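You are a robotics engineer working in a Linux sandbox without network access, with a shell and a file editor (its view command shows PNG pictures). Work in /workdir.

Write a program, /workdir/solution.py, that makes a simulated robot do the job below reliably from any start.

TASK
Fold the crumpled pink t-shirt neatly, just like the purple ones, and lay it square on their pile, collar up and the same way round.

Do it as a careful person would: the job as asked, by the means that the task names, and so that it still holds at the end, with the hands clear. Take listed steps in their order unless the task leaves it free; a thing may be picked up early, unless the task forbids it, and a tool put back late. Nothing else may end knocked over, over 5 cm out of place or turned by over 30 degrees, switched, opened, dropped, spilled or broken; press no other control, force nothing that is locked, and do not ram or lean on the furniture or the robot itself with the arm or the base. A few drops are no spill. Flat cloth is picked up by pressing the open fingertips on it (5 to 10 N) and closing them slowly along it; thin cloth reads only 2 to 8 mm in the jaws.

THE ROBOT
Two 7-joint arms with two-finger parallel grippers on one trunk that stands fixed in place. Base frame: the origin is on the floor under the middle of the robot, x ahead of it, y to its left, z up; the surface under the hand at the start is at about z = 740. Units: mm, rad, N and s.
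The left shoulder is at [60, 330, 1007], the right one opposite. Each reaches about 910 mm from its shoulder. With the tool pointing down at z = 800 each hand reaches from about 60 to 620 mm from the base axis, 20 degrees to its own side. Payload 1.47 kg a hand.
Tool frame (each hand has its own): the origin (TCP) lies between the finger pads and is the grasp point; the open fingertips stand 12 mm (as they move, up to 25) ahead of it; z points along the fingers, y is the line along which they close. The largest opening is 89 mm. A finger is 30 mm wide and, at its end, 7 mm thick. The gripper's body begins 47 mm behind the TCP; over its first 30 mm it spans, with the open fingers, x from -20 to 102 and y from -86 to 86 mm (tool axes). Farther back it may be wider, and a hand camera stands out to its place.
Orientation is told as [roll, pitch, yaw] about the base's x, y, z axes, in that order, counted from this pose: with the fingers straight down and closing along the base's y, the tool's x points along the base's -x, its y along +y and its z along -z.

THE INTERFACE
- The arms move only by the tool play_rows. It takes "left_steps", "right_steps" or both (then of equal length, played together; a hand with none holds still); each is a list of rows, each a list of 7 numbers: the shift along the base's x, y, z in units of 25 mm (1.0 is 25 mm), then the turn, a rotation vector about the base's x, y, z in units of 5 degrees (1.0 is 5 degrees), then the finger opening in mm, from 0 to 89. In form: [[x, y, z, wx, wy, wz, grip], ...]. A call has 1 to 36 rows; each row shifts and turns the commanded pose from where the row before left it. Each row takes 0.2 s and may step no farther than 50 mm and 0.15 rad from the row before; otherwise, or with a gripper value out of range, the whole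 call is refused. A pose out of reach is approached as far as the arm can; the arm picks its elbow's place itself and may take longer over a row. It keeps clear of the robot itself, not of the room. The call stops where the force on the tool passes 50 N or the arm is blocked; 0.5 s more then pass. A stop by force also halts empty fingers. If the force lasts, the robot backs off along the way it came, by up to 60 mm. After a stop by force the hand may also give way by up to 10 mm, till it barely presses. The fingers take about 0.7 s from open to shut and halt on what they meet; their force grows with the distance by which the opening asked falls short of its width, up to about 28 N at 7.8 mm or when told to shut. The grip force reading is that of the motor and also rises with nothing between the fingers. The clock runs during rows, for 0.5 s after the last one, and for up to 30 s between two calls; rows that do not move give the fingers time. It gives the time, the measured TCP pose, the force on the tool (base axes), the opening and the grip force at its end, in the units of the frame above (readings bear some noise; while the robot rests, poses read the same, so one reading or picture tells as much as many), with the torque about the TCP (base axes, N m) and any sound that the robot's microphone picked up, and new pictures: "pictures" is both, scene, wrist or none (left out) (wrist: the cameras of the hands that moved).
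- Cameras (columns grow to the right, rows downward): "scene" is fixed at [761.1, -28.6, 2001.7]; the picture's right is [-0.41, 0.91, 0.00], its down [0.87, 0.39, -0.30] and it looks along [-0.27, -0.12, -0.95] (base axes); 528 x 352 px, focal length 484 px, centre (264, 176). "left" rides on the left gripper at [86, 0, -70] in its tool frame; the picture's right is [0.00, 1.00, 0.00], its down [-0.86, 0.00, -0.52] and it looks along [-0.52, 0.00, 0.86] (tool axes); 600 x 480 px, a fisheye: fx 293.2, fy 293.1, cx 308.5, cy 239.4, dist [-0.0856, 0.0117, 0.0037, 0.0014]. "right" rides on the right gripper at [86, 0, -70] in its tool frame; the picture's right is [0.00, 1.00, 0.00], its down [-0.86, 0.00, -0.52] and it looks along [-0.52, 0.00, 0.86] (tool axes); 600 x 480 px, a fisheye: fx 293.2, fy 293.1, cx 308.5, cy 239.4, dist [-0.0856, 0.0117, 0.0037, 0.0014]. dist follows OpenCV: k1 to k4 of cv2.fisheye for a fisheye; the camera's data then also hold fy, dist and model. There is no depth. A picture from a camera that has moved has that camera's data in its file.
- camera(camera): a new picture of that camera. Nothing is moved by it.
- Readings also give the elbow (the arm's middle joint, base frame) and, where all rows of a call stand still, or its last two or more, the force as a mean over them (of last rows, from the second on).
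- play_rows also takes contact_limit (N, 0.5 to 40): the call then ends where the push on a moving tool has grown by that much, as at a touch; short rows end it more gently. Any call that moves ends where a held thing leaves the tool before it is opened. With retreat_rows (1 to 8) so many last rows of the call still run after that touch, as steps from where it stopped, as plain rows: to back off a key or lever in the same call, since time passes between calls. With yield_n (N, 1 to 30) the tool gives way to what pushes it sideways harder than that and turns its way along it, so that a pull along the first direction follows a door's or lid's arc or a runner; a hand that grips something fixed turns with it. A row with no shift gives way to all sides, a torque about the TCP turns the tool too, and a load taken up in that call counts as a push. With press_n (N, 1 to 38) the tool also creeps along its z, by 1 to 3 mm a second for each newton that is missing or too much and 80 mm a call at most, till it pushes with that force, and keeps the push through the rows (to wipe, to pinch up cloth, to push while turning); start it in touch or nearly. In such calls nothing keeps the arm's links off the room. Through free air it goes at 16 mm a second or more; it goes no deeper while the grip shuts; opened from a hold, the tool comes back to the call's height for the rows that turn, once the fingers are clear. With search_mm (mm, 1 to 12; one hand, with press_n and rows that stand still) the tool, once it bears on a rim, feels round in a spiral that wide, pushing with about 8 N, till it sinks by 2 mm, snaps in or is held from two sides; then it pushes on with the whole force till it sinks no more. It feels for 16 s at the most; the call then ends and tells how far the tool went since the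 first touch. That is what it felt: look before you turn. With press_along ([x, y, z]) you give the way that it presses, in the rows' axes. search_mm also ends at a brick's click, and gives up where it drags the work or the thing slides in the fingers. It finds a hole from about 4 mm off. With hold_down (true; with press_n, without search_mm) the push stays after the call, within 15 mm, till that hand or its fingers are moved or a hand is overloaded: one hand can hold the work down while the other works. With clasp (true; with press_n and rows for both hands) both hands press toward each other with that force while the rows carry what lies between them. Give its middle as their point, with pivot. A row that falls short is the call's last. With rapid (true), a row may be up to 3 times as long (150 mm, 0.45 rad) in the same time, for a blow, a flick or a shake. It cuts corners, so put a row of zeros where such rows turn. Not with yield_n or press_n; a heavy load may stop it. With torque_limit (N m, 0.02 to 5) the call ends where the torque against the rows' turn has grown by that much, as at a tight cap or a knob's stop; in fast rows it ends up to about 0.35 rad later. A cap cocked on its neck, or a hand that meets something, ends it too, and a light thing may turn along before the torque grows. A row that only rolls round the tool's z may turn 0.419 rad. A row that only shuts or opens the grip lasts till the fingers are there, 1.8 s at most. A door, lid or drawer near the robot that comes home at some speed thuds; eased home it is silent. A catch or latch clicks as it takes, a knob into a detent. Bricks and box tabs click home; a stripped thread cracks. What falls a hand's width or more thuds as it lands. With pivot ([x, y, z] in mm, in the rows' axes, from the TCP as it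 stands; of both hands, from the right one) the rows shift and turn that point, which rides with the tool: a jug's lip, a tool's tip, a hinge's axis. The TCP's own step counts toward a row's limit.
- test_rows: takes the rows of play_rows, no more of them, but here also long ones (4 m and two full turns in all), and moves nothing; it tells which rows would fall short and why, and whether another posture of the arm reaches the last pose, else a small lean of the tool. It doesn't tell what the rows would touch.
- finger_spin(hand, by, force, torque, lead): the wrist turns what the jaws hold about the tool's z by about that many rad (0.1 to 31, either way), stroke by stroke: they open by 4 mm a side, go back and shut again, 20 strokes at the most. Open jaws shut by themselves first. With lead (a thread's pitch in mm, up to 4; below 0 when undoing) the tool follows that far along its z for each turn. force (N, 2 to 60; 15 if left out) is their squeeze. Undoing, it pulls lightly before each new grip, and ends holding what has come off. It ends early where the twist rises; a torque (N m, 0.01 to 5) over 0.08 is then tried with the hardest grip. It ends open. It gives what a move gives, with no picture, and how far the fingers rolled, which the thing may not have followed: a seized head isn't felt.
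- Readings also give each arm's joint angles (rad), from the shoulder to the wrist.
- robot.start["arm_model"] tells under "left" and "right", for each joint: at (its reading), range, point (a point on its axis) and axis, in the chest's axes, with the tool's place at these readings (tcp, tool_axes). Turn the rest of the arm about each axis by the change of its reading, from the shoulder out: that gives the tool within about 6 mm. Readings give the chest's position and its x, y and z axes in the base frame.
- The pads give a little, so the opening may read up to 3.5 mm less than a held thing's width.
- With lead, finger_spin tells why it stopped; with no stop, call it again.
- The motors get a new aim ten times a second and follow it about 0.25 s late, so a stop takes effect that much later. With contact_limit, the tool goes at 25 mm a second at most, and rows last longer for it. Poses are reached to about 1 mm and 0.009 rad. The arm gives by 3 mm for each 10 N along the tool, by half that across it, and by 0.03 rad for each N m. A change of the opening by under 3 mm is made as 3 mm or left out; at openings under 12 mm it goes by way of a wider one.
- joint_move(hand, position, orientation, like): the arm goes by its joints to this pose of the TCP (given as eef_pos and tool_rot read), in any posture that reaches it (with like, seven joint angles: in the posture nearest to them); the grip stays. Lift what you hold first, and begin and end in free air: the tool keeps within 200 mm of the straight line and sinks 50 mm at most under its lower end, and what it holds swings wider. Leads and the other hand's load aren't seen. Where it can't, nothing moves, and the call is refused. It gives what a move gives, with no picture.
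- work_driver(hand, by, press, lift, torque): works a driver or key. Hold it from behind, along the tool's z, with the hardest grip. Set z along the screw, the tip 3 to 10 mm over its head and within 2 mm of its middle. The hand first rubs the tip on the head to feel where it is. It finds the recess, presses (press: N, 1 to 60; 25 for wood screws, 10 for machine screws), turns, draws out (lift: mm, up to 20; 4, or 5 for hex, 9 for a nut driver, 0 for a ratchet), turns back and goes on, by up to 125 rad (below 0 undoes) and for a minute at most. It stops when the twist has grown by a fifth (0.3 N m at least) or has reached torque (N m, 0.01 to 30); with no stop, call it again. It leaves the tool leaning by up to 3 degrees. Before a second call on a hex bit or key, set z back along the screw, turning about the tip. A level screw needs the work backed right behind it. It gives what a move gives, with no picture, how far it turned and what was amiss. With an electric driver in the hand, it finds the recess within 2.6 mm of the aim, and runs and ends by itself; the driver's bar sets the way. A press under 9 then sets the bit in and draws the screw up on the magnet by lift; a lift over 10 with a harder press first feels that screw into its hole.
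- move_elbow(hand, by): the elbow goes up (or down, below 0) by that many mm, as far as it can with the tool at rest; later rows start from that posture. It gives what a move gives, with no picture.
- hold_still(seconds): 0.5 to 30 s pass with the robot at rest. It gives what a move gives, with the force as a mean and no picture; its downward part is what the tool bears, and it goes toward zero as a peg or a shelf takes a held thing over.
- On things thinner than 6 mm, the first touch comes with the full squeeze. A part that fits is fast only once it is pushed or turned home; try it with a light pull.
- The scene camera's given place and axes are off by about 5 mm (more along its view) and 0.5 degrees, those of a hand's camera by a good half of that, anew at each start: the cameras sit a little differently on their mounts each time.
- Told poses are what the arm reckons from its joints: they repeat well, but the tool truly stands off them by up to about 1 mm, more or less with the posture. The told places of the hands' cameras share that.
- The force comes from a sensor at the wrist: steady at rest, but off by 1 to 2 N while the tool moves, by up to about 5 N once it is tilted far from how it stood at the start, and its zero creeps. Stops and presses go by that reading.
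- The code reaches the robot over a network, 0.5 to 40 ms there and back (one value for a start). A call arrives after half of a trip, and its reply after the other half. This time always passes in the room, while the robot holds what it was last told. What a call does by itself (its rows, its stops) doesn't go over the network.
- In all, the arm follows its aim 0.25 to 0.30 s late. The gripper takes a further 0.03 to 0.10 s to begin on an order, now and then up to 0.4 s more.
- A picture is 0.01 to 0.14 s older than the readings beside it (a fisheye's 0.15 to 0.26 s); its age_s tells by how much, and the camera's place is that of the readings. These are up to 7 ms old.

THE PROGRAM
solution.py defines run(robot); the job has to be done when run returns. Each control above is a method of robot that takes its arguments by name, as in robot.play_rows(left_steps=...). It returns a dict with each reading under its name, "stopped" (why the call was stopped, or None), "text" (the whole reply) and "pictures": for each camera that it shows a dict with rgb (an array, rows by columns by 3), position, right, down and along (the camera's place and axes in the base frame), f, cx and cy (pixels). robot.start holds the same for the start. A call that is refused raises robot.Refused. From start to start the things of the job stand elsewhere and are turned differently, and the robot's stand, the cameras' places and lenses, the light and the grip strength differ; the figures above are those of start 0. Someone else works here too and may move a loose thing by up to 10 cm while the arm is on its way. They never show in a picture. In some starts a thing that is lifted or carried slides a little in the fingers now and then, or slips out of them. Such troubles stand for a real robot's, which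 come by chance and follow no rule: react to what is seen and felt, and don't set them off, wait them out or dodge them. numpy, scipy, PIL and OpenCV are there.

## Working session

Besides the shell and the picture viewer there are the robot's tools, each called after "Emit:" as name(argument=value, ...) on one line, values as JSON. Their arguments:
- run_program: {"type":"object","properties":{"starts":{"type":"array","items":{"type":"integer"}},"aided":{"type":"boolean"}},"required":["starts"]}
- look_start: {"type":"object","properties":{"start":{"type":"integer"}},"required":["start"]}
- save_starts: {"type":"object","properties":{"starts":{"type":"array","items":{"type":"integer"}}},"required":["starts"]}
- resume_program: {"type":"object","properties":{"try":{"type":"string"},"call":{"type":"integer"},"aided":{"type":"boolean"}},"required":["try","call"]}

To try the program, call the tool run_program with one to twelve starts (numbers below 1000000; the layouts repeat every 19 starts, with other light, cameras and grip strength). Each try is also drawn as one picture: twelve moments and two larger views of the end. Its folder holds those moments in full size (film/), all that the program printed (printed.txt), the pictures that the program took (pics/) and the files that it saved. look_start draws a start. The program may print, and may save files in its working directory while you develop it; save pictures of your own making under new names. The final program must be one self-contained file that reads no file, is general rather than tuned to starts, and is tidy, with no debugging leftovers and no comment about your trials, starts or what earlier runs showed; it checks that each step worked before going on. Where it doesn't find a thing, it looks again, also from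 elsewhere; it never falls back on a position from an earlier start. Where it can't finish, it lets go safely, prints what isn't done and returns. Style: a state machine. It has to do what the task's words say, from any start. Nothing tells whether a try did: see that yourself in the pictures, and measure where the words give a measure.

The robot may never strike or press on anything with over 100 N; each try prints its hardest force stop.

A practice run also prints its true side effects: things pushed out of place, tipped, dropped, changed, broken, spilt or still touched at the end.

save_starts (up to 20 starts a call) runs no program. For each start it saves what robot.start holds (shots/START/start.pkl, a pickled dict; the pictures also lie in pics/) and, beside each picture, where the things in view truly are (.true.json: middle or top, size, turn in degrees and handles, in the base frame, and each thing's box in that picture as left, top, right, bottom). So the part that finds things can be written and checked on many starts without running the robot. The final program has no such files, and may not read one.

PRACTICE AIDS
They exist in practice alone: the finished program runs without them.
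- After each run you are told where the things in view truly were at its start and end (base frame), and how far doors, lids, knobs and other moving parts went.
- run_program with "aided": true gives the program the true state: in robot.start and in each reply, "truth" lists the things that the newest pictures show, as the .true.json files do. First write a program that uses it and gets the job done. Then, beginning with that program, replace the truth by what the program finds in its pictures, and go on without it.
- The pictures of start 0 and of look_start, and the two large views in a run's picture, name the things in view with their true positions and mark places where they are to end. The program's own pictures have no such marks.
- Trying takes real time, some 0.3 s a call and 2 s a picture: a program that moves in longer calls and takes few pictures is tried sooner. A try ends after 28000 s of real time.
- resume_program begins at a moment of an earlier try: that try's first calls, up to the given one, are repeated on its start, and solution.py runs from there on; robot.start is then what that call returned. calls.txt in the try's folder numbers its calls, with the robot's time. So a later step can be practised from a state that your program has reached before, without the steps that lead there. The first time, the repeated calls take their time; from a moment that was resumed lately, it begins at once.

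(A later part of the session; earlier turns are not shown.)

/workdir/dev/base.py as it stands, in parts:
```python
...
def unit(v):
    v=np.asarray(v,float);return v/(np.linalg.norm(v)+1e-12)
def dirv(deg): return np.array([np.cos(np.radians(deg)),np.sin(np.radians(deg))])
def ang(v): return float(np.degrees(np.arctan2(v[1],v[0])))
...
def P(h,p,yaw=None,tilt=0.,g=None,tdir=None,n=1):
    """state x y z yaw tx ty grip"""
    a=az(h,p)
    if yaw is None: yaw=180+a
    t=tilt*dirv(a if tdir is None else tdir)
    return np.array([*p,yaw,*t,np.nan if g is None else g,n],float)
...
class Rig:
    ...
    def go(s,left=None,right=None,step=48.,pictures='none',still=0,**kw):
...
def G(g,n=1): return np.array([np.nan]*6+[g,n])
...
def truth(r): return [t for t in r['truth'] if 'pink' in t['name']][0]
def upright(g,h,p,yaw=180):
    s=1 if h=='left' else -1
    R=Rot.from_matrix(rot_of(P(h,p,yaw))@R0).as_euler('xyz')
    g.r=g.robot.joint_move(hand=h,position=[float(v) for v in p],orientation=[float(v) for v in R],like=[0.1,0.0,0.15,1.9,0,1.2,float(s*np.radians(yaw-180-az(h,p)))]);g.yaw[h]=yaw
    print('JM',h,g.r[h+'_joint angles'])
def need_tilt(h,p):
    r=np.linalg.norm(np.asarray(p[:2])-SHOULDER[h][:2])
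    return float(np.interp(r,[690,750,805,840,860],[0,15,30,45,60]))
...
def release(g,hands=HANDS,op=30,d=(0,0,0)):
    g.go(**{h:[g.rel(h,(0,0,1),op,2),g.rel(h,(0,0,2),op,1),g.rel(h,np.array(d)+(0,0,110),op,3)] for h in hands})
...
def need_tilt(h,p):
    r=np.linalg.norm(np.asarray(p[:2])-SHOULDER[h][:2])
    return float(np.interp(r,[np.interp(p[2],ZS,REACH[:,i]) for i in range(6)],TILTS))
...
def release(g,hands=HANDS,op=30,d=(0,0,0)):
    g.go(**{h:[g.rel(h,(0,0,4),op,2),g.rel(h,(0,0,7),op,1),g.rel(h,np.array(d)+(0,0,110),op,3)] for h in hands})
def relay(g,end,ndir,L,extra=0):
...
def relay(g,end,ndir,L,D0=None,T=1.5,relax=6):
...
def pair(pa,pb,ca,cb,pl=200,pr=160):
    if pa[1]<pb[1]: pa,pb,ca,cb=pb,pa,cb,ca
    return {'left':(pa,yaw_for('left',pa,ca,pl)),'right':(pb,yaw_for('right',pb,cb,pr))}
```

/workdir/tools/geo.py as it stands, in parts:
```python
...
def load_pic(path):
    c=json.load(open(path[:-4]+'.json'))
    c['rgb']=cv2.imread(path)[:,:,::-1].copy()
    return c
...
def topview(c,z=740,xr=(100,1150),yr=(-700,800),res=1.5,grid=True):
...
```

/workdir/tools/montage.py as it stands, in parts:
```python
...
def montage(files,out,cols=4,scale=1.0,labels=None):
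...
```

```bash
cd /workdir && ls && ls runs && cat dev/base.py && cat dev/e7.py && cat tools/tv.py && cat tools/geo.py
```

```text
dev
pics
runs
shots
solution.py
start0
tools
view
002_start1
003_start3
004_start0
004_start1
004_start2
005_start2
006_start16
007_start2
008_start2
009_start2
import numpy as np, cv2, time, pickle
from scipy.spatial.transform import Rotation as Rot
_LOG=[]
def print(*a,**k):
    _LOG.append(' '.join(map(str,a)));open('log.txt','w').write('\n'.join(_LOG)+'\n')
R0=np.diag([-1.,1,-1])
HANDS=('left','right')
SHOULDER={'left':np.array([60.,330,1007]),'right':np.array([60.,-330,1007])}
TABLE=740.
def unit(v):
    v=np.asarray(v,float);return v/(np.linalg.norm(v)+1e-12)
def dirv(deg): return np.array([np.cos(np.radians(deg)),np.sin(np.radians(deg))])
def ang(v): return float(np.degrees(np.arctan2(v[1],v[0])))
def rot_of(s):
    return (Rot.from_rotvec([s[5],-s[4],0],degrees=True)*Rot.from_euler('z',s[3],degrees=True)).as_matrix()@R0
def az(h,p): return ang(np.asarray(p[:2])-SHOULDER[h][:2])
def P(h,p,yaw=None,tilt=0.,g=None,tdir=None,n=1):
    """state x y z yaw tx ty grip"""
    a=az(h,p)
    if yaw is None: yaw=180+a
    t=tilt*dirv(a if tdir is None else tdir)
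    return np.array([*p,yaw,*t,np.nan if g is None else g,n],float)
def yaw_for(h,p,close,pref=180):
    y=close-90;c=az(h,p)+pref
    return c+(y-c+90)%180-90
def project(c,P):
    P=np.asarray(P,float)-np.asarray(c['position'],float)
    x=P@np.asarray(c['right']);y=P@np.asarray(c['down']);z=P@np.asarray(c['along'])
    if c.get('model')=='fisheye':
        r=np.hypot(x,y)+1e-9;t=np.arctan2(r,z);k=c['dist']
        td=t*(1+k[0]*t**2+k[1]*t**4+k[2]*t**6+k[3]*t**8)
        return np.stack([c['cx']+c['f']*td*x/r,c['cy']+c['fy']*td*y/r],-1)
    z=np.maximum(z,1e-3)
    return np.stack([c['cx']+c['f']*x/z,c['cy']+c.get('fy',c['f'])*y/z],-1)
RES=2.;X1=1100.;Y1=700.
GY,GX=np.meshgrid(np.arange(Y1,-700,-RES),np.arange(X1,150,-RES))
def warp(c,im,z):
    uv=project(c,np.stack([GX,GY,np.full_like(GX,z)],-1)).astype(np.float32)
    return cv2.remap(im,uv[...,0],uv[...,1],cv2.INTER_LINEAR)
def chroma(c):
    im=cv2.GaussianBlur(c['rgb'].astype(np.float32),(0,0),0.8)+2
    a=np.log(im[...,0]/im[...,1]);b=np.log(im[...,2]/im[...,1]);v=im.mean(2)
    ok=(v>np.percentile(v,55))&(im.max(2)<250)&(abs(a)<0.2)&(b>-0.3)&(b<0.1)
    return a-np.median(a[ok]),b-np.median(b[ok]),v/np.median(v[ok])
def pink(c):
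    a,b,v=chroma(c)
    return ((a>0.19)&(b>0.03)&(b<a*0.9)&(v>0.13)).astype(np.float32)
def blob(c,z=746):
    m=(warp(c,pink(c),z)>0.5).astype(np.uint8)
    m=cv2.morphologyEx(m,cv2.MORPH_CLOSE,np.ones((3,3),np.uint8))
    m=cv2.morphologyEx(m,cv2.MORPH_OPEN,np.ones((3,3),np.uint8))
    n,l,st,_=cv2.connectedComponentsWithStats(m)
    return l==1+np.argmax(st[1:,4])
def pts(m): return np.c_[GX[m],GY[m]]
class Rig:
    def __init__(s,robot):
        s.robot=robot;s.r=robot.start;s.n=0
        s.grip={h:(0. if s.r[h+'_grip_width']<18 else s.r[h+'_grip_width']) for h in HANDS}
        s.yaw={h:az(h,s.pos(h))+180+np.degrees(s.r[h+'_joint angles'][6])*(1 if h=='left' else -1) for h in HANDS}
    def pos(s,h): return np.array(s.r[h+'_eef_pos'],float)
    def state(s,h):
        R=Rot.from_euler('xyz',s.r[h+'_tool_rot']).as_matrix();z=-R[:,2]
        t=np.degrees(np.arccos(np.clip(-z[2],-1,1)))*unit(z[:2])
        Y=Rot.from_rotvec([t[1],-t[0],0],degrees=True).as_matrix().T@R
        y=ang(Y[:,0]);y=s.yaw[h]+(y-s.yaw[h]+180)%360-180
        return np.array([*s.pos(h),y,*t,min(89.,s.grip[h]),1])
    def go(s,left=None,right=None,step=48.,pictures='none',still=0,**kw):
        ways={h:w for h,w in(('left',left),('right',right)) if w is not None}
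        turn=0.14
        if kw.get('rapid'): turn=0.40
        S={h:[s.state(h)] for h in ways}
        for i in range(max(map(len,ways.values()))):
            goal={}
            for h,w in ways.items():
                a=S[h][-1];b=w[i] if i<len(w) else None
                if b is None: b=np.r_[a[:7],1]
                goal[h]=np.where(np.isnan(b),a,b)
            k=1
            for h,b in goal.items():
                a=S[h][-1];d=b-a
                Rs=Rot.from_matrix([rot_of(a+d*u) for u in np.linspace(0,1,11)])
                k=max(k,b[7],np.linalg.norm(d[:3])/step,(Rs[1:]*Rs[:-1].inv()).magnitude().max()*10/turn)
            k=int(np.ceil(k))
            for h,b in goal.items():
                a=S[h][-1];S[h]+=[a+(b-a)*(j+1)/k for j in range(k)]
        rows={}
        for h in S:
            S[h]+=[S[h][-1]]*still
            rows[h]=[[*map(float,(b[:3]-a[:3])/25),*map(float,Rot.from_matrix(rot_of(b)@rot_of(a).T).as_rotvec(degrees=True)/5),float(np.clip(b[6],0,89))] for a,b in zip(S[h],S[h][1:])]
        n=len(rows[h])
        for i in range(0,n,36):
            t=time.time();t0=s.r['t']
            s.r=s.robot.play_rows(**{h+'_steps':rows[h][i:i+36] for h in rows},pictures=pictures if i+36>=n else 'none',**kw)
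            for h in rows: s.grip[h]=rows[h][i:i+36][-1][6];s.yaw[h]=S[h][min(n,i+36)][3]
            s.n+=1
            print(f"#{s.n} t={s.r['t']} rows={len(rows[h][i:i+36])} dt={s.r['t']-t0:.1f} real={time.time()-t:.0f}",s.r['stopped'] or '',*[f"{h[0].upper()} {np.round(s.state(h)[:6]).astype(int).tolist()} z{s.pos(h)[2]} F{s.r[h+'_contact_force']} w{s.r[h+'_grip_width']} e{np.round(s.r[h+'_elbow']).astype(int).tolist()}" for h in rows],flush=True)
            for l in s.r['text'].split('\n'):
                if not any(l.startswith(k) for k in('t:','left_','right_','chest','left joints','right joints','pictures','truth','hardest','stops so','stopped in')): print('    !',l[:250])
            if s.r['stopped']: break
        for t in s.r.get('truth') or []:
            if 'pink' in t['name'] and pictures!='none': print('    T',np.array(t['own_corners']).astype(int).tolist(),'neck',t['neck'],'open',t['lies_open'],'top',t['top_z'])
        return s.r
    def rel(s,h,d=(0,0,0),g=None,n=1):
        a=s.state(h);a[:3]+=d;a[7]=n;a[6]=np.nan if g is None else g
        return a
def G(g,n=1): return np.array([np.nan]*6+[g,n])
def XYZ(p,g=None,n=1): return np.array([*p,np.nan,np.nan,np.nan,np.nan if g is None else g,n],float)
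def truth(r): return [t for t in r['truth'] if 'pink' in t['name']][0]
def upright(g,h,p,yaw=180):
    s=1 if h=='left' else -1
    R=Rot.from_matrix(rot_of(P(h,p,yaw))@R0).as_euler('xyz')
    g.r=g.robot.joint_move(hand=h,position=[float(v) for v in p],orientation=[float(v) for v in R],like=[0.1,0.0,0.15,1.9,0,1.2,float(s*np.radians(yaw-180-az(h,p)))]);g.yaw[h]=yaw
    print('JM',h,g.r[h+'_joint angles'])
def need_tilt(h,p):
    r=np.linalg.norm(np.asarray(p[:2])-SHOULDER[h][:2])
    return float(np.interp(r,[690,750,805,840,860],[0,15,30,45,60]))
def PT(h,p,yaw,g=None,n=1): return P(h,p,yaw,need_tilt(h,p),g,n=n)
def pinch2(g,spec,op=36,F=6,z=772,pictures='none'):
    g.go(**{h:[PT(h,(*xy,840),yaw,op),PT(h,(*xy,z),yaw)] for h,(xy,yaw) in spec.items()})
    g.go(**{h:[G(op,2),g.rel(h,(0.2,0,0),0,3),g.rel(h,(0.3,0,0),0,1)] for h in spec},press_n=F,pictures=pictures)
def look(g,x=620,z=1100):
    g.go(left=[P('left',(x,150,z),180,20,89,tdir=0)],right=[P('right',(x,-150,z),180,20,89,tdir=0)],pictures='both',still=2)
    return g.r
def release(g,hands=HANDS,op=30,d=(0,0,0)):
    g.go(**{h:[g.rel(h,(0,0,1),op,2),g.rel(h,(0,0,2),op,1),g.rel(h,np.array(d)+(0,0,110),op,3)] for h in hands})
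ZS=[765,900,1030,1200,1300]
TILTS=[0,15,30,45,60,75]
REACH=np.array([[720,780,830,860,870,871],[710,770,830,870,890,891],[660,740,800,860,890,900],[550,640,720,790,850,880],[430,530,640,720,790,840]],float)-25
def need_tilt(h,p):
    r=np.linalg.norm(np.asarray(p[:2])-SHOULDER[h][:2])
    return float(np.interp(r,[np.interp(p[2],ZS,REACH[:,i]) for i in range(6)],TILTS))
def pinch2(g,spec,op=36,F=6,z=772,pictures='none'):
    g.go(**{h:[PT(h,(*xy,830),yaw,op),PT(h,(*xy,z),yaw)] for h,(xy,yaw) in spec.items()})
    g.go(**{h:[G(op,3),G(0)] for h in spec},press_n=F,pictures=pictures)
def release(g,hands=HANDS,op=30,d=(0,0,0)):
    g.go(**{h:[g.rel(h,(0,0,4),op,2),g.rel(h,(0,0,7),op,1),g.rel(h,np.array(d)+(0,0,110),op,3)] for h in hands})
def relay(g,end,ndir,L,extra=0):
    pl,pr=g.pos('left')[:2],g.pos('right')[:2];D=np.linalg.norm(pl-pr)+extra;a0=ang(pl-pr);m0=(pl+pr)/2
    n=dirv(ndir);a1=ang(np.array([-n[1],n[0]])*np.sign(n[0]));y0=dict(g.yaw);end=np.array(end,float)
    def at(m,z,a,k=1):
        return {h:PT(h,(*(m+s*D/2*dirv(a)),z),y0[h]+a-a0,n=k) for h,s in (('left',1),('right',-1))}
    top=end+n*(L+30);zt=TABLE+L+45
    W=[at(m0,800,a0)]+[at(m0+(top-m0)*u**2,800+(zt-800)*min(1,u*1.3),a0+(a1-a0)*u) for u in (0.25,0.5,0.75,1)]
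    g.go(**{h:[w[h] for w in W] for h in HANDS},pictures='both',still=2)
    W=[at(top+(end-top)*u,zt+(773-zt)*v,a1) for u,v in ((0.05,0.1),(0.3,0.35),(0.6,0.66),(0.9,0.95),(1,1))]
    g.go(**{h:[w[h] for w in W] for h in HANDS},step=40)
def fold(g,goals,k=0.75,lean=0,zend=778):
    W={h:[] for h in goals}
    for h,q in goals.items():
        p=g.pos(h);r=np.linalg.norm(q-p[:2])/2;u=unit(q-p[:2])
        for t in np.linspace(0,np.pi,10)[1:]:
            xy=p[:2]+u*r*(1-np.cos(t));z=p[2]+k*r*np.sin(t)+(zend-p[2])*t/np.pi
            W[h].append(PT(h,(*xy,z),g.yaw[h]))
    g.go(**W,pictures='wrist')
def stretch(g,T=1.5,step=14,nmax=6):
    for i in range(nmax):
        d=unit(g.pos('left')-g.pos('right'))
        t=(np.array(g.r['right_contact_force'])-np.array(g.r['left_contact_force']))@d/2
        print('  stretch D',round(np.linalg.norm(g.pos('left')-g.pos('right'))),'T',round(t,2))
        if t>T:break
        g.go(left=[g.rel('left',d*step/2)],right=[g.rel('right',-d*step/2)],still=2)
def relay(g,end,ndir,L,D0=None,T=1.5,relax=6):
    pl,pr=g.pos('left')[:2],g.pos('right')[:2];D=np.linalg.norm(pl-pr);a0=ang(pl-pr);m0=(pl+pr)/2
    n=dirv(ndir);a1=ang(np.array([-n[1],n[0]])*np.sign(n[0]));y0=dict(g.yaw);end=np.array(end,float)
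    def at(m,z,a,D):
        return {h:PT(h,(*(m+s*D/2*dirv(a)),z),y0[h]+a-a0) for h,s in (('left',1),('right',-1))}
    top=end+n*(L+15);zt=TABLE+L+45;mid=np.array([min(top[0],500),top[1]])
    D1=D0 or D
    W=[at(m0,800,a0,D)]+[at(m0+(mid-m0)*u,800+(zt-800)*u,a0+(a1-a0)*u,D+(D1-D)*u) for u in (0.5,1)]
    g.go(**{h:[w[h] for w in W] for h in HANDS},still=2)
    stretch(g,T);D=np.linalg.norm(g.pos('left')-g.pos('right'))
    W=[at(top,zt,a1,D)]+[at(top+(end-top)*u,zt+(772-zt)*v,a1,D-relax*v**4) for u,v in ((0.02,0.08),(0.3,0.35),(0.6,0.66),(0.9,0.95),(1,1))]
    g.go(**{h:[w[h] for w in W] for h in HANDS},step=40,pictures='both')
def look(g,x=650,z=1100):
    g.go(left=[P('left',(x,170,z),180,12,89,tdir=0)],right=[P('right',(x,-130,z),180,12,89,tdir=0)],pictures='both',still=2)
    return g.r
def geom(g):
    t=truth(look(g));oc=np.array(t['own_corners'],float)[:,:2];hem=oc[:2].mean(0)
    u=unit(np.array(t['neck'][:2])-hem);v=np.array([-u[1],u[0]]);v*=np.sign(v[1])
    H=oc[:2] if oc[0,1]>oc[1,1] else oc[1::-1];S=oc[2:] if oc[2,1]>oc[3,1] else oc[:1:-1]
    return hem,u,v,H,S,np.array(t['neck'][:2])
def pair(pa,pb,ca,cb,pl=200,pr=160):
    if pa[1]<pb[1]: pa,pb,ca,cb=pb,pa,cb,ca
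    return {'left':(pa,yaw_for('left',pa,ca,pl)),'right':(pb,yaw_for('right',pb,cb,pr))}
def run(robot):
    g=Rig(robot)
    upright(g,'right',(520,-150,1000))
    hem,u,v,H,S,N=geom(g)
    dl=unit(v-u);dr=unit(-v-u)
    pinch2(g,pair(H[0]-20*dl,H[1]-20*dr,ang(dl)+90,ang(dr)+90),op=44,pictures='wrist')
    relay(g,(735,30),180,400)
    release(g)
    hem,u,v,H,S,N=geom(g)
    a=N-u*32+v*120;b=N-u*32-v*120
    pinch2(g,pair(a,b,ang(u*0.87+v*0.5),ang(u*0.87-v*0.5),230,130),op=40,pictures='wrist')
    relay(g,(380,30),0,375)
    release(g)
    geom(g)
import sys; sys.path.insert(0,'/workdir/tools')
from geo import *; from montage import montage
d=sys.argv[1];ims=[];lab=[]
for n in sys.argv[2:]:
    c=load_pic(f'{d}/pics/{n}.png')
    ims.append(topview(c,z=744,xr=(250,920),yr=(-330,400),res=1.5));lab.append(n)
montage(ims,'/workdir/view/m.png',4,1,lab)
import numpy as np, cv2, json, pickle
def load_pic(path):
    c=json.load(open(path[:-4]+'.json'))
    c['rgb']=cv2.imread(path)[:,:,::-1].copy()
    return c
def project(c,P):
    P=np.asarray(P,float)-np.asarray(c['position'],float)
    x=P@np.asarray(c['right']);y=P@np.asarray(c['down']);z=P@np.asarray(c['along'])
    if c.get('model')=='fisheye':
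        r=np.hypot(x,y)+1e-9;t=np.arctan2(r,z);k=c['dist']
        td=t*(1+k[0]*t**2+k[1]*t**4+k[2]*t**6+k[3]*t**8)
        return np.stack([c['cx']+c['f']*td*x/r,c['cy']+c['fy']*td*y/r],-1)
    z=np.maximum(z,1e-3)
    return np.stack([c['cx']+c['f']*x/z,c['cy']+c.get('fy',c['f'])*y/z],-1)
def ray(c,uv):
    uv=np.asarray(uv,float)
    x=(uv[...,0]-c['cx'])/c['f'];y=(uv[...,1]-c['cy'])/c.get('fy',c['f'])
    if c.get('model')=='fisheye':
        td=np.hypot(x,y)+1e-9;t=td.copy();k=c['dist']
        for _ in range(12):
            t=t-(t*(1+k[0]*t**2+k[1]*t**4+k[2]*t**6+k[3]*t**8)-td)/(1+3*k[0]*t**2+5*k[1]*t**4+7*k[2]*t**6+9*k[3]*t**8)
        x,y,z=np.sin(t)*x/td,np.sin(t)*y/td,np.cos(t)
    else: z=np.ones_like(x)
    d=x[...,None]*np.asarray(c['right'])+y[...,None]*np.asarray(c['down'])+z[...,None]*np.asarray(c['along'])
    return d/np.linalg.norm(d,axis=-1,keepdims=True)
def on_plane(c,uv,z):
    d=ray(c,uv);p=np.asarray(c['position'],float)
    return p+d*((z-p[2])/d[...,2])[...,None]
def topview(c,z=740,xr=(100,1150),yr=(-700,800),res=1.5,grid=True):
    # x up, y left
    xs=np.arange(xr[1],xr[0],-res);ys=np.arange(yr[1],yr[0],-res)
    Y,X=np.meshgrid(ys,xs)
    uv=project(c,np.stack([X,Y,np.full_like(X,z)],-1)).astype(np.float32)
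    im=cv2.remap(np.ascontiguousarray(c['rgb'][:,:,::-1]),uv[...,0],uv[...,1],cv2.INTER_CUBIC)
    if grid:
        for x in range(int(np.ceil(xr[0]/100)*100),int(xr[1]),100):
            r=int((xr[1]-x)/res)
            cv2.putText(im,str(x),(0,r),0,0.4,(0,255,255),1)
            for y in range(int(np.ceil(yr[0]/100)*100),int(yr[1]),100):
                cc=int((yr[1]-y)/res); cv2.drawMarker(im,(cc,r),(0,255,255),cv2.MARKER_CROSS,5,1)
        for y in range(int(np.ceil(yr[0]/100)*100),int(yr[1]),100):
            cv2.putText(im,str(y),(int((yr[1]-y)/res)-12,im.shape[0]-3),0,0.4,(0,255,255),1)
    return im
```

```bash
cd /workdir && python3 tools/tv.py runs/009_start2 042_left 042_right 050_left 050_right; cat runs/009_start2/calls.txt | tail -30; ls runs/009_start2 runs/009_start2/pics
```

```text
5 20.6 s play_rows
6 23.8 s play_rows
7 28.0 s play_rows
8 34.0 s play_rows
9 37.6 s play_rows
10 38.7 s play_rows
11 46.2 s play_rows
12 48.8 s play_rows
13 50.4 s play_rows
14 51.5 s play_rows
15 52.6 s play_rows
16 56.6 s play_rows
17 59.8 s play_rows
18 63.2 s play_rows
19 65.0 s play_rows
20 68.4 s joint_move
21 70.3 s play_rows
22 72.6 s play_rows
23 78.8 s play_rows
24 82.3 s play_rows
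25 86.8 s play_rows
26 89.3 s play_rows
27 92.3 s play_rows
28 95.2 s play_rows
29 97.1 s play_rows
30 99.9 s play_rows
31 101.0 s play_rows
32 106.6 s play_rows
33 108.3 s play_rows
34 110.8 s play_rows
runs/009_start2:
calls.txt
film
film.png
log.txt
pics
printed.txt
solution.py

runs/009_start2/pics:
032_right.json
032_right.png
035_left.json
035_left.png
035_right.json
035_right.png
035_scene.json
035_scene.png
037_left.json
037_left.png
037_right.json
037_right.png
040_left.json
040_left.png
040_right.json
040_right.png
040_scene.json
040_scene.png
042_left.json
042_left.png
042_right.json
042_right.png
042_scene.json
042_scene.png
044_left.json
044_left.png
044_right.json
044_right.png
048_left.json
048_left.png
048_right.json
048_right.png
048_scene.json
048_scene.png
050_left.json
050_left.png
050_right.json
050_right.png
050_scene.json
050_scene.png
```

View /workdir/view/m.png

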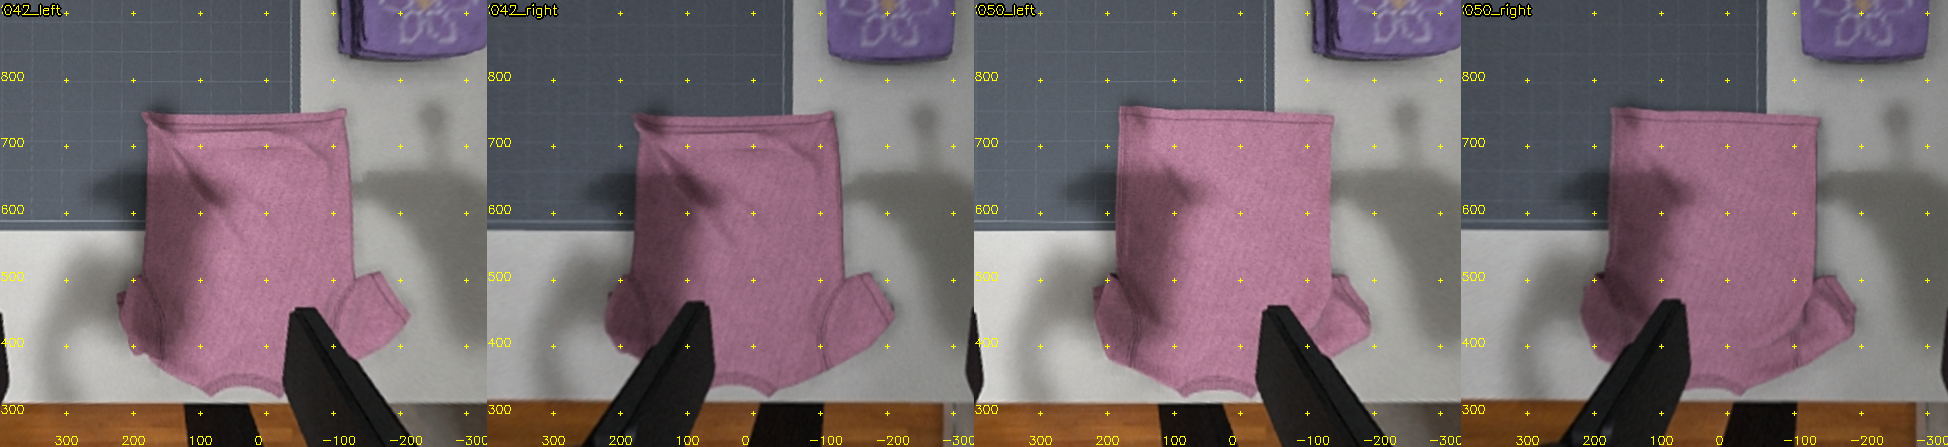

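View /workdir/runs/009_start2/film.png

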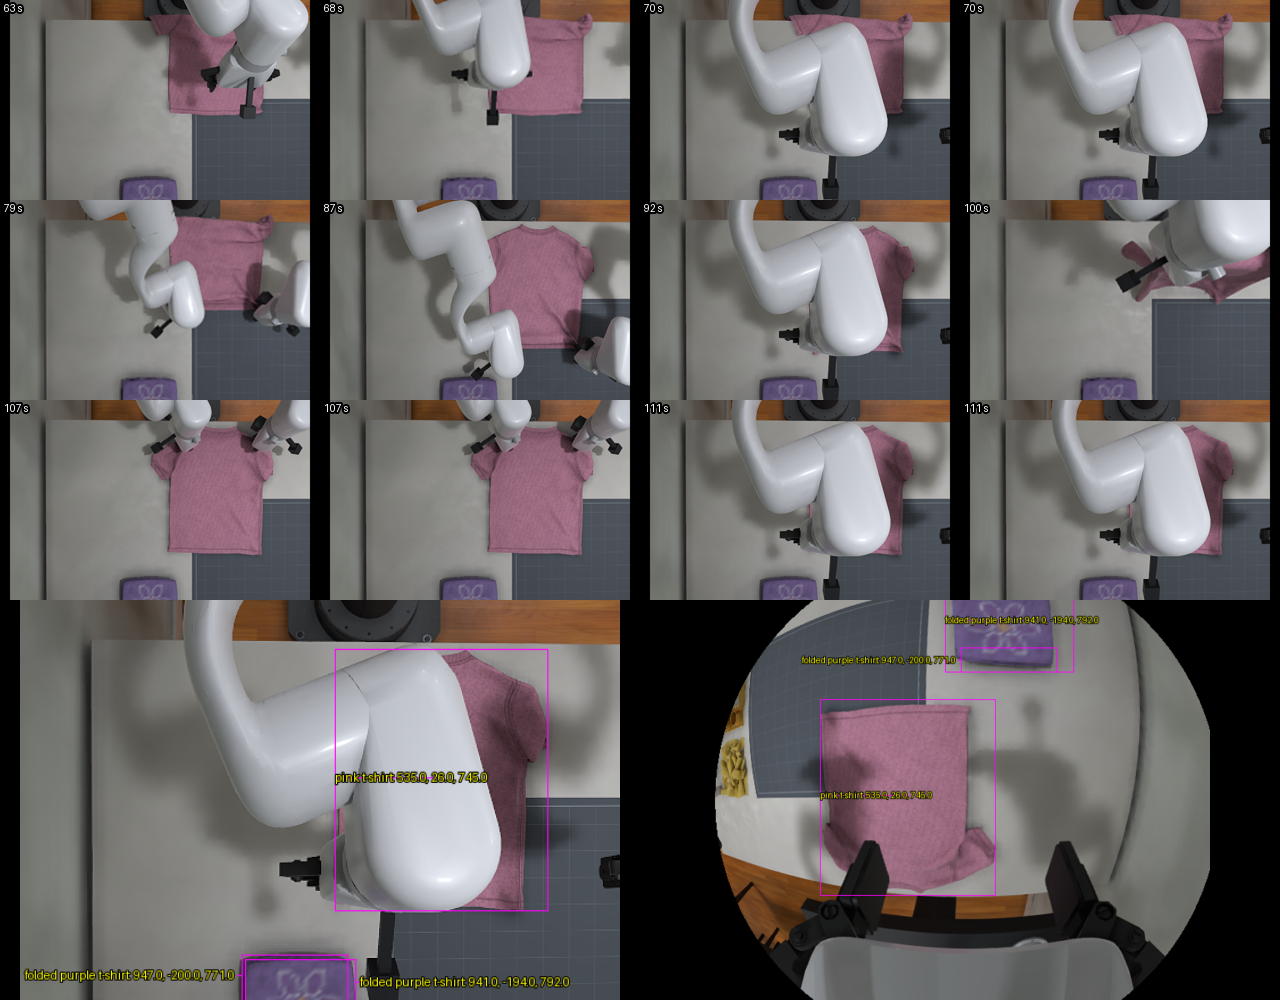

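```bash
cd /workdir && cat runs/009_start2/log.txt; cat shots/2/pics/000_scene.true.json
```

```text
JM right [0.077, 0.066, 0.307, 1.871, -0.024, 1.208, 0.393]
#1 t=70.3 rows=7 dt=1.9 real=6  L [650, 170, 1100, 180, 12, 0] z1099.6 F[0.2, 0.1, 0.0] w88.8 e[198, 303, 1269] R [650, -130, 1099, 180, 12, 0] z1099.3 F[0.1, 0.2, -0.5] w88.8 e[211, -289, 1260]
    T [[616, 182, 752], [620, -125, 742], [307, -198, 711], [304, 197, 741]] neck [371.0, 29.0, 741.0] open 0.71 top 779.0
#2 t=72.6 rows=8 dt=2.3 real=8  L [602, 168, 772, 225, 0, 0] z772.4 F[0.2, 0.0, 0.0] w44.4 e[259, 285, 1224] R [605, -111, 771, 135, 0, 0] z771.4 F[-0.2, 0.1, -0.4] w43.5 e[266, -260, 1211]
#3 t=78.8 rows=4 dt=6.2 real=69  L [604, 166, 766, 225, 0, -1] z766.4 F[0.8, -1.5, 5.4] w5.7 e[263, 285, 1220] R [607, -110, 768, 135, 1, 0] z768.0 F[-0.6, 0.7, 6.0] w3.6 e[268, -259, 1208]
    T [[614, 179, 758], [625, -122, 744], [302, -201, 721], [309, 202, 744]] neck [373.0, 28.0, 742.0] open 0.67 top 779.0
#4 t=82.3 rows=15 dt=3.5 real=34  L [319, 170, 1180, 224, 0, 0] z1180.5 F[-0.1, -1.3, -0.3] w5.1 e[-36, 345, 1288] R [318, -108, 1181, 134, 0, 0] z1181.0 F[0.0, 2.0, -0.3] w3.6 e[-5, -344, 1297]
  stretch D 279 T 1.65
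#5 t=86.8 rows=19 dt=4.5 real=38  L [734, 166, 772, 224, 0, 0] z771.6 F[0.1, -0.5, -0.3] w5.1 e[333, 273, 1111] R [735, -107, 772, 134, 4, 1] z771.7 F[-0.1, 1.1, 0.0] w3.6 e[328, -250, 1109]
    T [[746, 180, 763], [754, -118, 748], [451, -189, 741], [458, 182, 751]] neck [343.0, 29.0, 742.0] open 0.87 top 775.0
#6 t=89.3 rows=6 dt=2.5 real=12  L [735, 166, 881, 224, 0, 0] z881.0 F[0.1, 0.1, 0.0] w30.3 e[321, 274, 1139] R [736, -106, 881, 134, 4, 1] z881.0 F[0.0, 0.1, -0.2] w29.7 e[315, -252, 1139]
#7 t=92.3 rows=8 dt=3.0 real=6  L [650, 170, 1101, 180, 12, 0] z1100.8 F[0.2, 0.1, 0.1] w88.8 e[199, 302, 1269] R [650, -130, 1100, 180, 12, 0] z1100.2 F[0.0, 0.2, -0.4] w88.5 e[210, -288, 1261]
    T [[751, 185, 754], [760, -111, 742], [451, -189, 741], [458, 182, 751]] neck [343.0, 29.0, 742.0] open 0.9 top 774.0
#8 t=95.2 rows=11 dt=2.9 real=7  L [372, 150, 772, 241, 0, 0] z771.6 F[0.0, 0.4, 0.1] w39.9 e[124, 300, 1296] R [377, -90, 772, 121, 0, 0] z772.4 F[-0.1, 0.3, 0.1] w39.9 e[145, -283, 1288]
#9 t=97.1 rows=4 dt=1.9 real=21  L [374, 149, 766, 241, 0, 0] z766.5 F[-0.3, -0.4, 6.1] w2.4 e[130, 299, 1295] R [378, -89, 768, 121, 0, 0] z767.8 F[-1.4, 1.4, 7.8] w2.4 e[150, -281, 1287]
    T [[743, 185, 753], [750, -120, 742], [442, -189, 741], [445, 186, 752]] neck [337.0, 30.0, 752.0] open 0.89 top 771.0
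#10 t=99.9 rows=11 dt=2.8 real=28  L [499, 150, 1156, 240, 0, 0] z1156.5 F[0.1, -0.9, -0.2] w2.4 e[122, 308, 1297] R [499, -90, 1156, 120, -1, 0] z1156.0 F[-0.1, 1.2, -0.4] w2.4 e[147, -291, 1289]
  stretch D 240 T 1.05
#11 t=101.0 rows=3 dt=1.1 real=8  L [498, 156, 1157, 240, 0, 0] z1157.4 F[0.1, -2.9, -0.2] w2.4 e[119, 309, 1298] R [498, -96, 1156, 120, -1, 0] z1156.2 F[0.2, 3.0, -0.4] w2.4 e[143, -294, 1291]
  stretch D 252 T 2.95
#12 t=106.6 rows=25 dt=5.6 real=66  L [380, 155, 772, 240, 0, 0] z771.5 F[0.2, -1.7, 0.0] w2.4 e[127, 300, 1295] R [381, -94, 772, 120, 0, 0] z771.9 F[0.2, 2.4, 0.0] w2.4 e[145, -282, 1288]
    T [[762, 168, 752], [749, -133, 742], [444, -170, 741], [465, 177, 749]] neck [345.0, 32.0, 760.0] open 0.89 top 768.0
#13 t=108.3 rows=6 dt=1.7 real=13  L [380, 154, 882, 240, 0, 0] z882.1 F[-0.1, 0.3, 0.2] w29.7 e[38, 322, 1304] R [380, -95, 881, 120, 0, 0] z881.2 F[0.2, 0.1, -0.1] w30.3 e[68, -313, 1304]
#14 t=110.8 rows=10 dt=2.5 real=7  L [650, 171, 1099, 180, 12, 0] z1099.2 F[0.0, 0.1, 0.2] w88.8 e[198, 298, 1269] R [651, -130, 1100, 180, 12, 0] z1100.4 F[-0.1, 0.0, -0.3] w88.5 e[210, -284, 1260]
    T [[761, 169, 752], [749, -133, 742], [442, -170, 741], [464, 177, 749]] neck [338.0, 31.0, 742.0] open 0.9 top 768.0
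{"time_s": 0.0, "things": [{"name": "pink t-shirt", "centre": [669.0, -165.0, 773.0], "corners": [[574.0, -139.0, 742.0], [643.0, -262.0, 743.0], [760.0, -187.0, 789.0], [656.0, -62.0, 742.0]], "top_z": 851.0, "own_corners": [[655.0, -212.0, 741.0], [655.0, -147.0, 741.0], [647.0, -80.0, 741.0], [711.0, -227.0, 741.0]], "lies_open": 0.19, "neck": [664.0, -121.0, 779.0], "box": [210, 173, 318, 279]}]}
```

```bash
cd /workdir && cat > dev/e8.py <<'EOF'
def PT(h,p,yaw,g=None,n=1,lean=(0,0)):
    s=P(h,p,yaw,need_tilt(h,p),g,n=n);s[4:6]+=lean
    return s
def zoff(s):
    t=np.radians(np.hypot(s[4],s[5]));return 24*np.cos(t)+15*np.sin(t)-24
def pinch2(g,spec,op=36,F=6,z=772,pictures='none',lean={}):
    W={}
    for h,(xy,yaw) in spec.items():
        a=PT(h,(*xy,830),yaw,op,lean=lean.get(h,(0,0)));b=PT(h,(*xy,z),yaw,lean=lean.get(h,(0,0)));b[2]+=zoff(b);W[h]=[a,b]
    g.go(**W)
    g.go(**{h:[G(op,3),G(0)] for h in spec},press_n=F,press_along=[0,0,-1],pictures=pictures)
def look(g,x=650,z=1100,y=0):
    g.go(left=[P('left',(x,y+150,z),180,12,89,tdir=0)],right=[P('right',(x-40,y-150,z),180,12,89,tdir=0)],pictures='both',still=2)
    return g.r
def geom(g):
    t=truth(look(g));oc=np.array(t['own_corners'],float)[:,:2];hem=oc[:2].mean(0)
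    u=unit(np.array(t['neck'][:2])-hem);v=np.array([u[1],-u[0]])
    H=oc[:2] if (oc[0]-oc[1])@v>0 else oc[1::-1];S=oc[2:] if (oc[2]-oc[3])@v>0 else oc[:1:-1]
    return hem,u,v,H,S,np.array(t['neck'][:2])
def run(robot):
    g=Rig(robot)
    upright(g,'right',(520,-150,1000))
    hem,u,v,H,S,N=geom(g)
    dl=unit(v-u);dr=unit(-v-u)
    pinch2(g,pair(H[0]-18*dl,H[1]-18*dr,ang(dl)+90,ang(dr)+90),op=32,pictures='wrist')
    phi=38
    relay(g,np.array([553,-10])+188*dirv(phi),180+phi,400)
    release(g)
    hem,u,v,H,S,N=geom(g)
EOF
cat dev/base.py dev/e8.py > solution.py; sed -i 's/xr=(250,920),yr=(-330,400)/xr=(250,920),yr=(-370,360)/' tools/tv.py
```

```text
(no output)
```

Emit:
resume_program(try="runs/005_start2", call=19, aided=true)

```text
start 2: the program ran to its end; ended at 96 s after 10 calls; force stops 0; side effects: none; picture: runs/010_start2/film.png
truly, at the start (base frame, mm): pink t-shirt middle [669.0, -165.0, 773.0], its own corners (two of the hem, then the upper outer ends) [[655.0, -212.0, 741.0], [655.0, -147.0, 741.0], [647.0, -80.0, 741.0], [711.0, -227.0, 741.0]], the middle of its top edge [664.0, -121.0, 779.0], 19% lying open
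truly, at the end (base frame, mm): pink t-shirt middle [552.0, -21.0, 745.0], its own corners (two of the hem, then the upper outer ends) [[630.0, 234.0, 750.0], [822.0, -10.0, 742.0], [590.0, -205.0, 741.0], [368.0, 68.0, 751.0]], the middle of its top edge [403.0, -144.0, 742.0], 91% lying open
```

```bash
cd /workdir; cat runs/010_start2/log.txt; ls runs/010_start2/pics | grep png | tr '\n' ' '; cat runs/010_start2/calls.txt | tail -3; cat > tools/last.py <<'EOF'
import sys,glob,os; sys.path.insert(0,'/workdir/tools')
from geo import *; from montage import montage
d=sys.argv[1];k=int(sys.argv[2]) if len(sys.argv)>2 else 1
fs=sorted(glob.glob(d+'/pics/*_scene.png'))[-k:]
ims=[];lab=[]
for f in fs:
    for h in('left','right'):
        p=f.replace('scene',h)
        if os.path.exists(p):
            ims.append(topview(load_pic(p),z=744,xr=(230,930),yr=(-380,370),res=1.25 if k<2 else 1.6));lab.append(os.path.basename(p))
montage(ims,'/workdir/view/m.png',4 if k>1 else 2,1,lab)
EOF
python3 tools/last.py runs/010_start2
```

```text
JM right [0.155, 0.063, 0.225, 1.874, -0.017, 1.21, 0.391]
#1 t=70.3 rows=7 dt=1.9 real=6  L [650, 150, 1100, 180, 12, 0] z1099.7 F[0.2, 0.0, 0.0] w88.8 e[204, 298, 1266] R [611, -150, 1100, 180, 12, 0] z1100.1 F[0.0, 0.1, -0.5] w88.8 e[164, -302, 1285]
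    T [[616, 182, 752], [620, -125, 742], [307, -198, 711], [304, 197, 741]] neck [371.0, 29.0, 741.0] open 0.71 top 779.0
#2 t=72.7 rows=8 dt=2.4 real=7  L [603, 169, 772, 225, 0, 0] z772.1 F[0.0, 0.0, 0.0] w32.1 e[261, 287, 1222] R [607, -112, 772, 135, 0, 0] z772.2 F[-0.1, 0.1, 0.0] w31.5 e[267, -261, 1209]
#3 t=78.8 rows=4 dt=6.1 real=65  L [605, 168, 766, 225, 1, 0] z766.4 F[0.8, -0.5, 5.5] w3.6 e[263, 285, 1220] R [608, -111, 768, 135, 0, 0] z768.2 F[-0.4, 0.4, 6.0] w4.5 e[269, -261, 1207]
    T [[621, 184, 751], [624, -123, 741], [304, -200, 717], [306, 199, 743]] neck [372.0, 28.0, 741.0] open 0.69 top 779.0
#4 t=82.3 rows=15 dt=3.5 real=29  L [286, -38, 1181, 262, -1, 0] z1180.8 F[0.3, -0.2, -0.2] w3.6 e[65, 301, 1303] R [459, -261, 1182, 172, 0, 0] z1181.5 F[-0.2, 0.8, -0.2] w2.4 e[62, -327, 1305]
  stretch D 282 T 0.55
#5 t=83.5 rows=3 dt=1.2 real=9  L [282, -33, 1181, 262, -1, -1] z1180.8 F[1.0, -0.8, -0.3] w3.6 e[59, 304, 1304] R [463, -266, 1181, 172, 0, 0] z1181.0 F[-0.7, 1.3, -0.2] w2.4 e[65, -327, 1305]
  stretch D 294 T 1.35
#6 t=84.8 rows=3 dt=1.3 real=11  L [278, -28, 1181, 262, -1, 0] z1180.7 F[2.3, -2.1, -0.3] w3.6 e[52, 308, 1304] R [468, -271, 1182, 172, 0, 0] z1181.5 F[-2.0, 2.8, -0.1] w2.4 e[70, -327, 1304]
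  stretch D 308 T 3.25
#7 t=89.2 rows=19 dt=4.4 real=39  L [608, 223, 773, 262, 0, 0] z772.6 F[1.4, -1.7, 0.0] w3.6 e[257, 300, 1228] R [794, -13, 772, 173, 26, 11] z772.0 F[-1.7, 1.8, 0.5] w2.4 e[329, -225, 1080]
    T [[611, 245, 757], [819, -2, 755], [590, -205, 741], [365, 67, 751]] neck [403.0, -145.0, 742.0] open 0.89 top 773.0
#8 t=91.7 rows=6 dt=2.5 real=13  L [608, 225, 882, 262, 0, 0] z882.4 F[0.2, 0.3, 0.1] w30.3 e[214, 306, 1261] R [794, -15, 881, 172, 26, 11] z880.6 F[-0.5, 0.1, -0.5] w30.0 e[312, -232, 1131]
#9 t=95.6 rows=13 dt=3.9 real=8  L [649, 150, 1100, 180, 12, 0] z1099.9 F[0.1, 0.4, 0.2] w88.8 e[204, 298, 1265] R [610, -150, 1100, 180, 12, 0] z1099.8 F[0.0, 0.1, -0.3] w88.8 e[162, -298, 1285]
    T [[630, 234, 750], [822, -10, 742], [590, -205, 741], [368, 68, 751]] neck [403.0, -144.0, 742.0] open 0.91 top 773.0
032_right.png 035_left.png 035_right.png 035_scene.png 037_left.png 037_right.png 043_left.png 043_right.png 043_scene.png 045_left.png 045_right.png 045_scene.png 27 89.2 s play_rows
28 91.7 s play_rows
29 95.6 s play_rows
```

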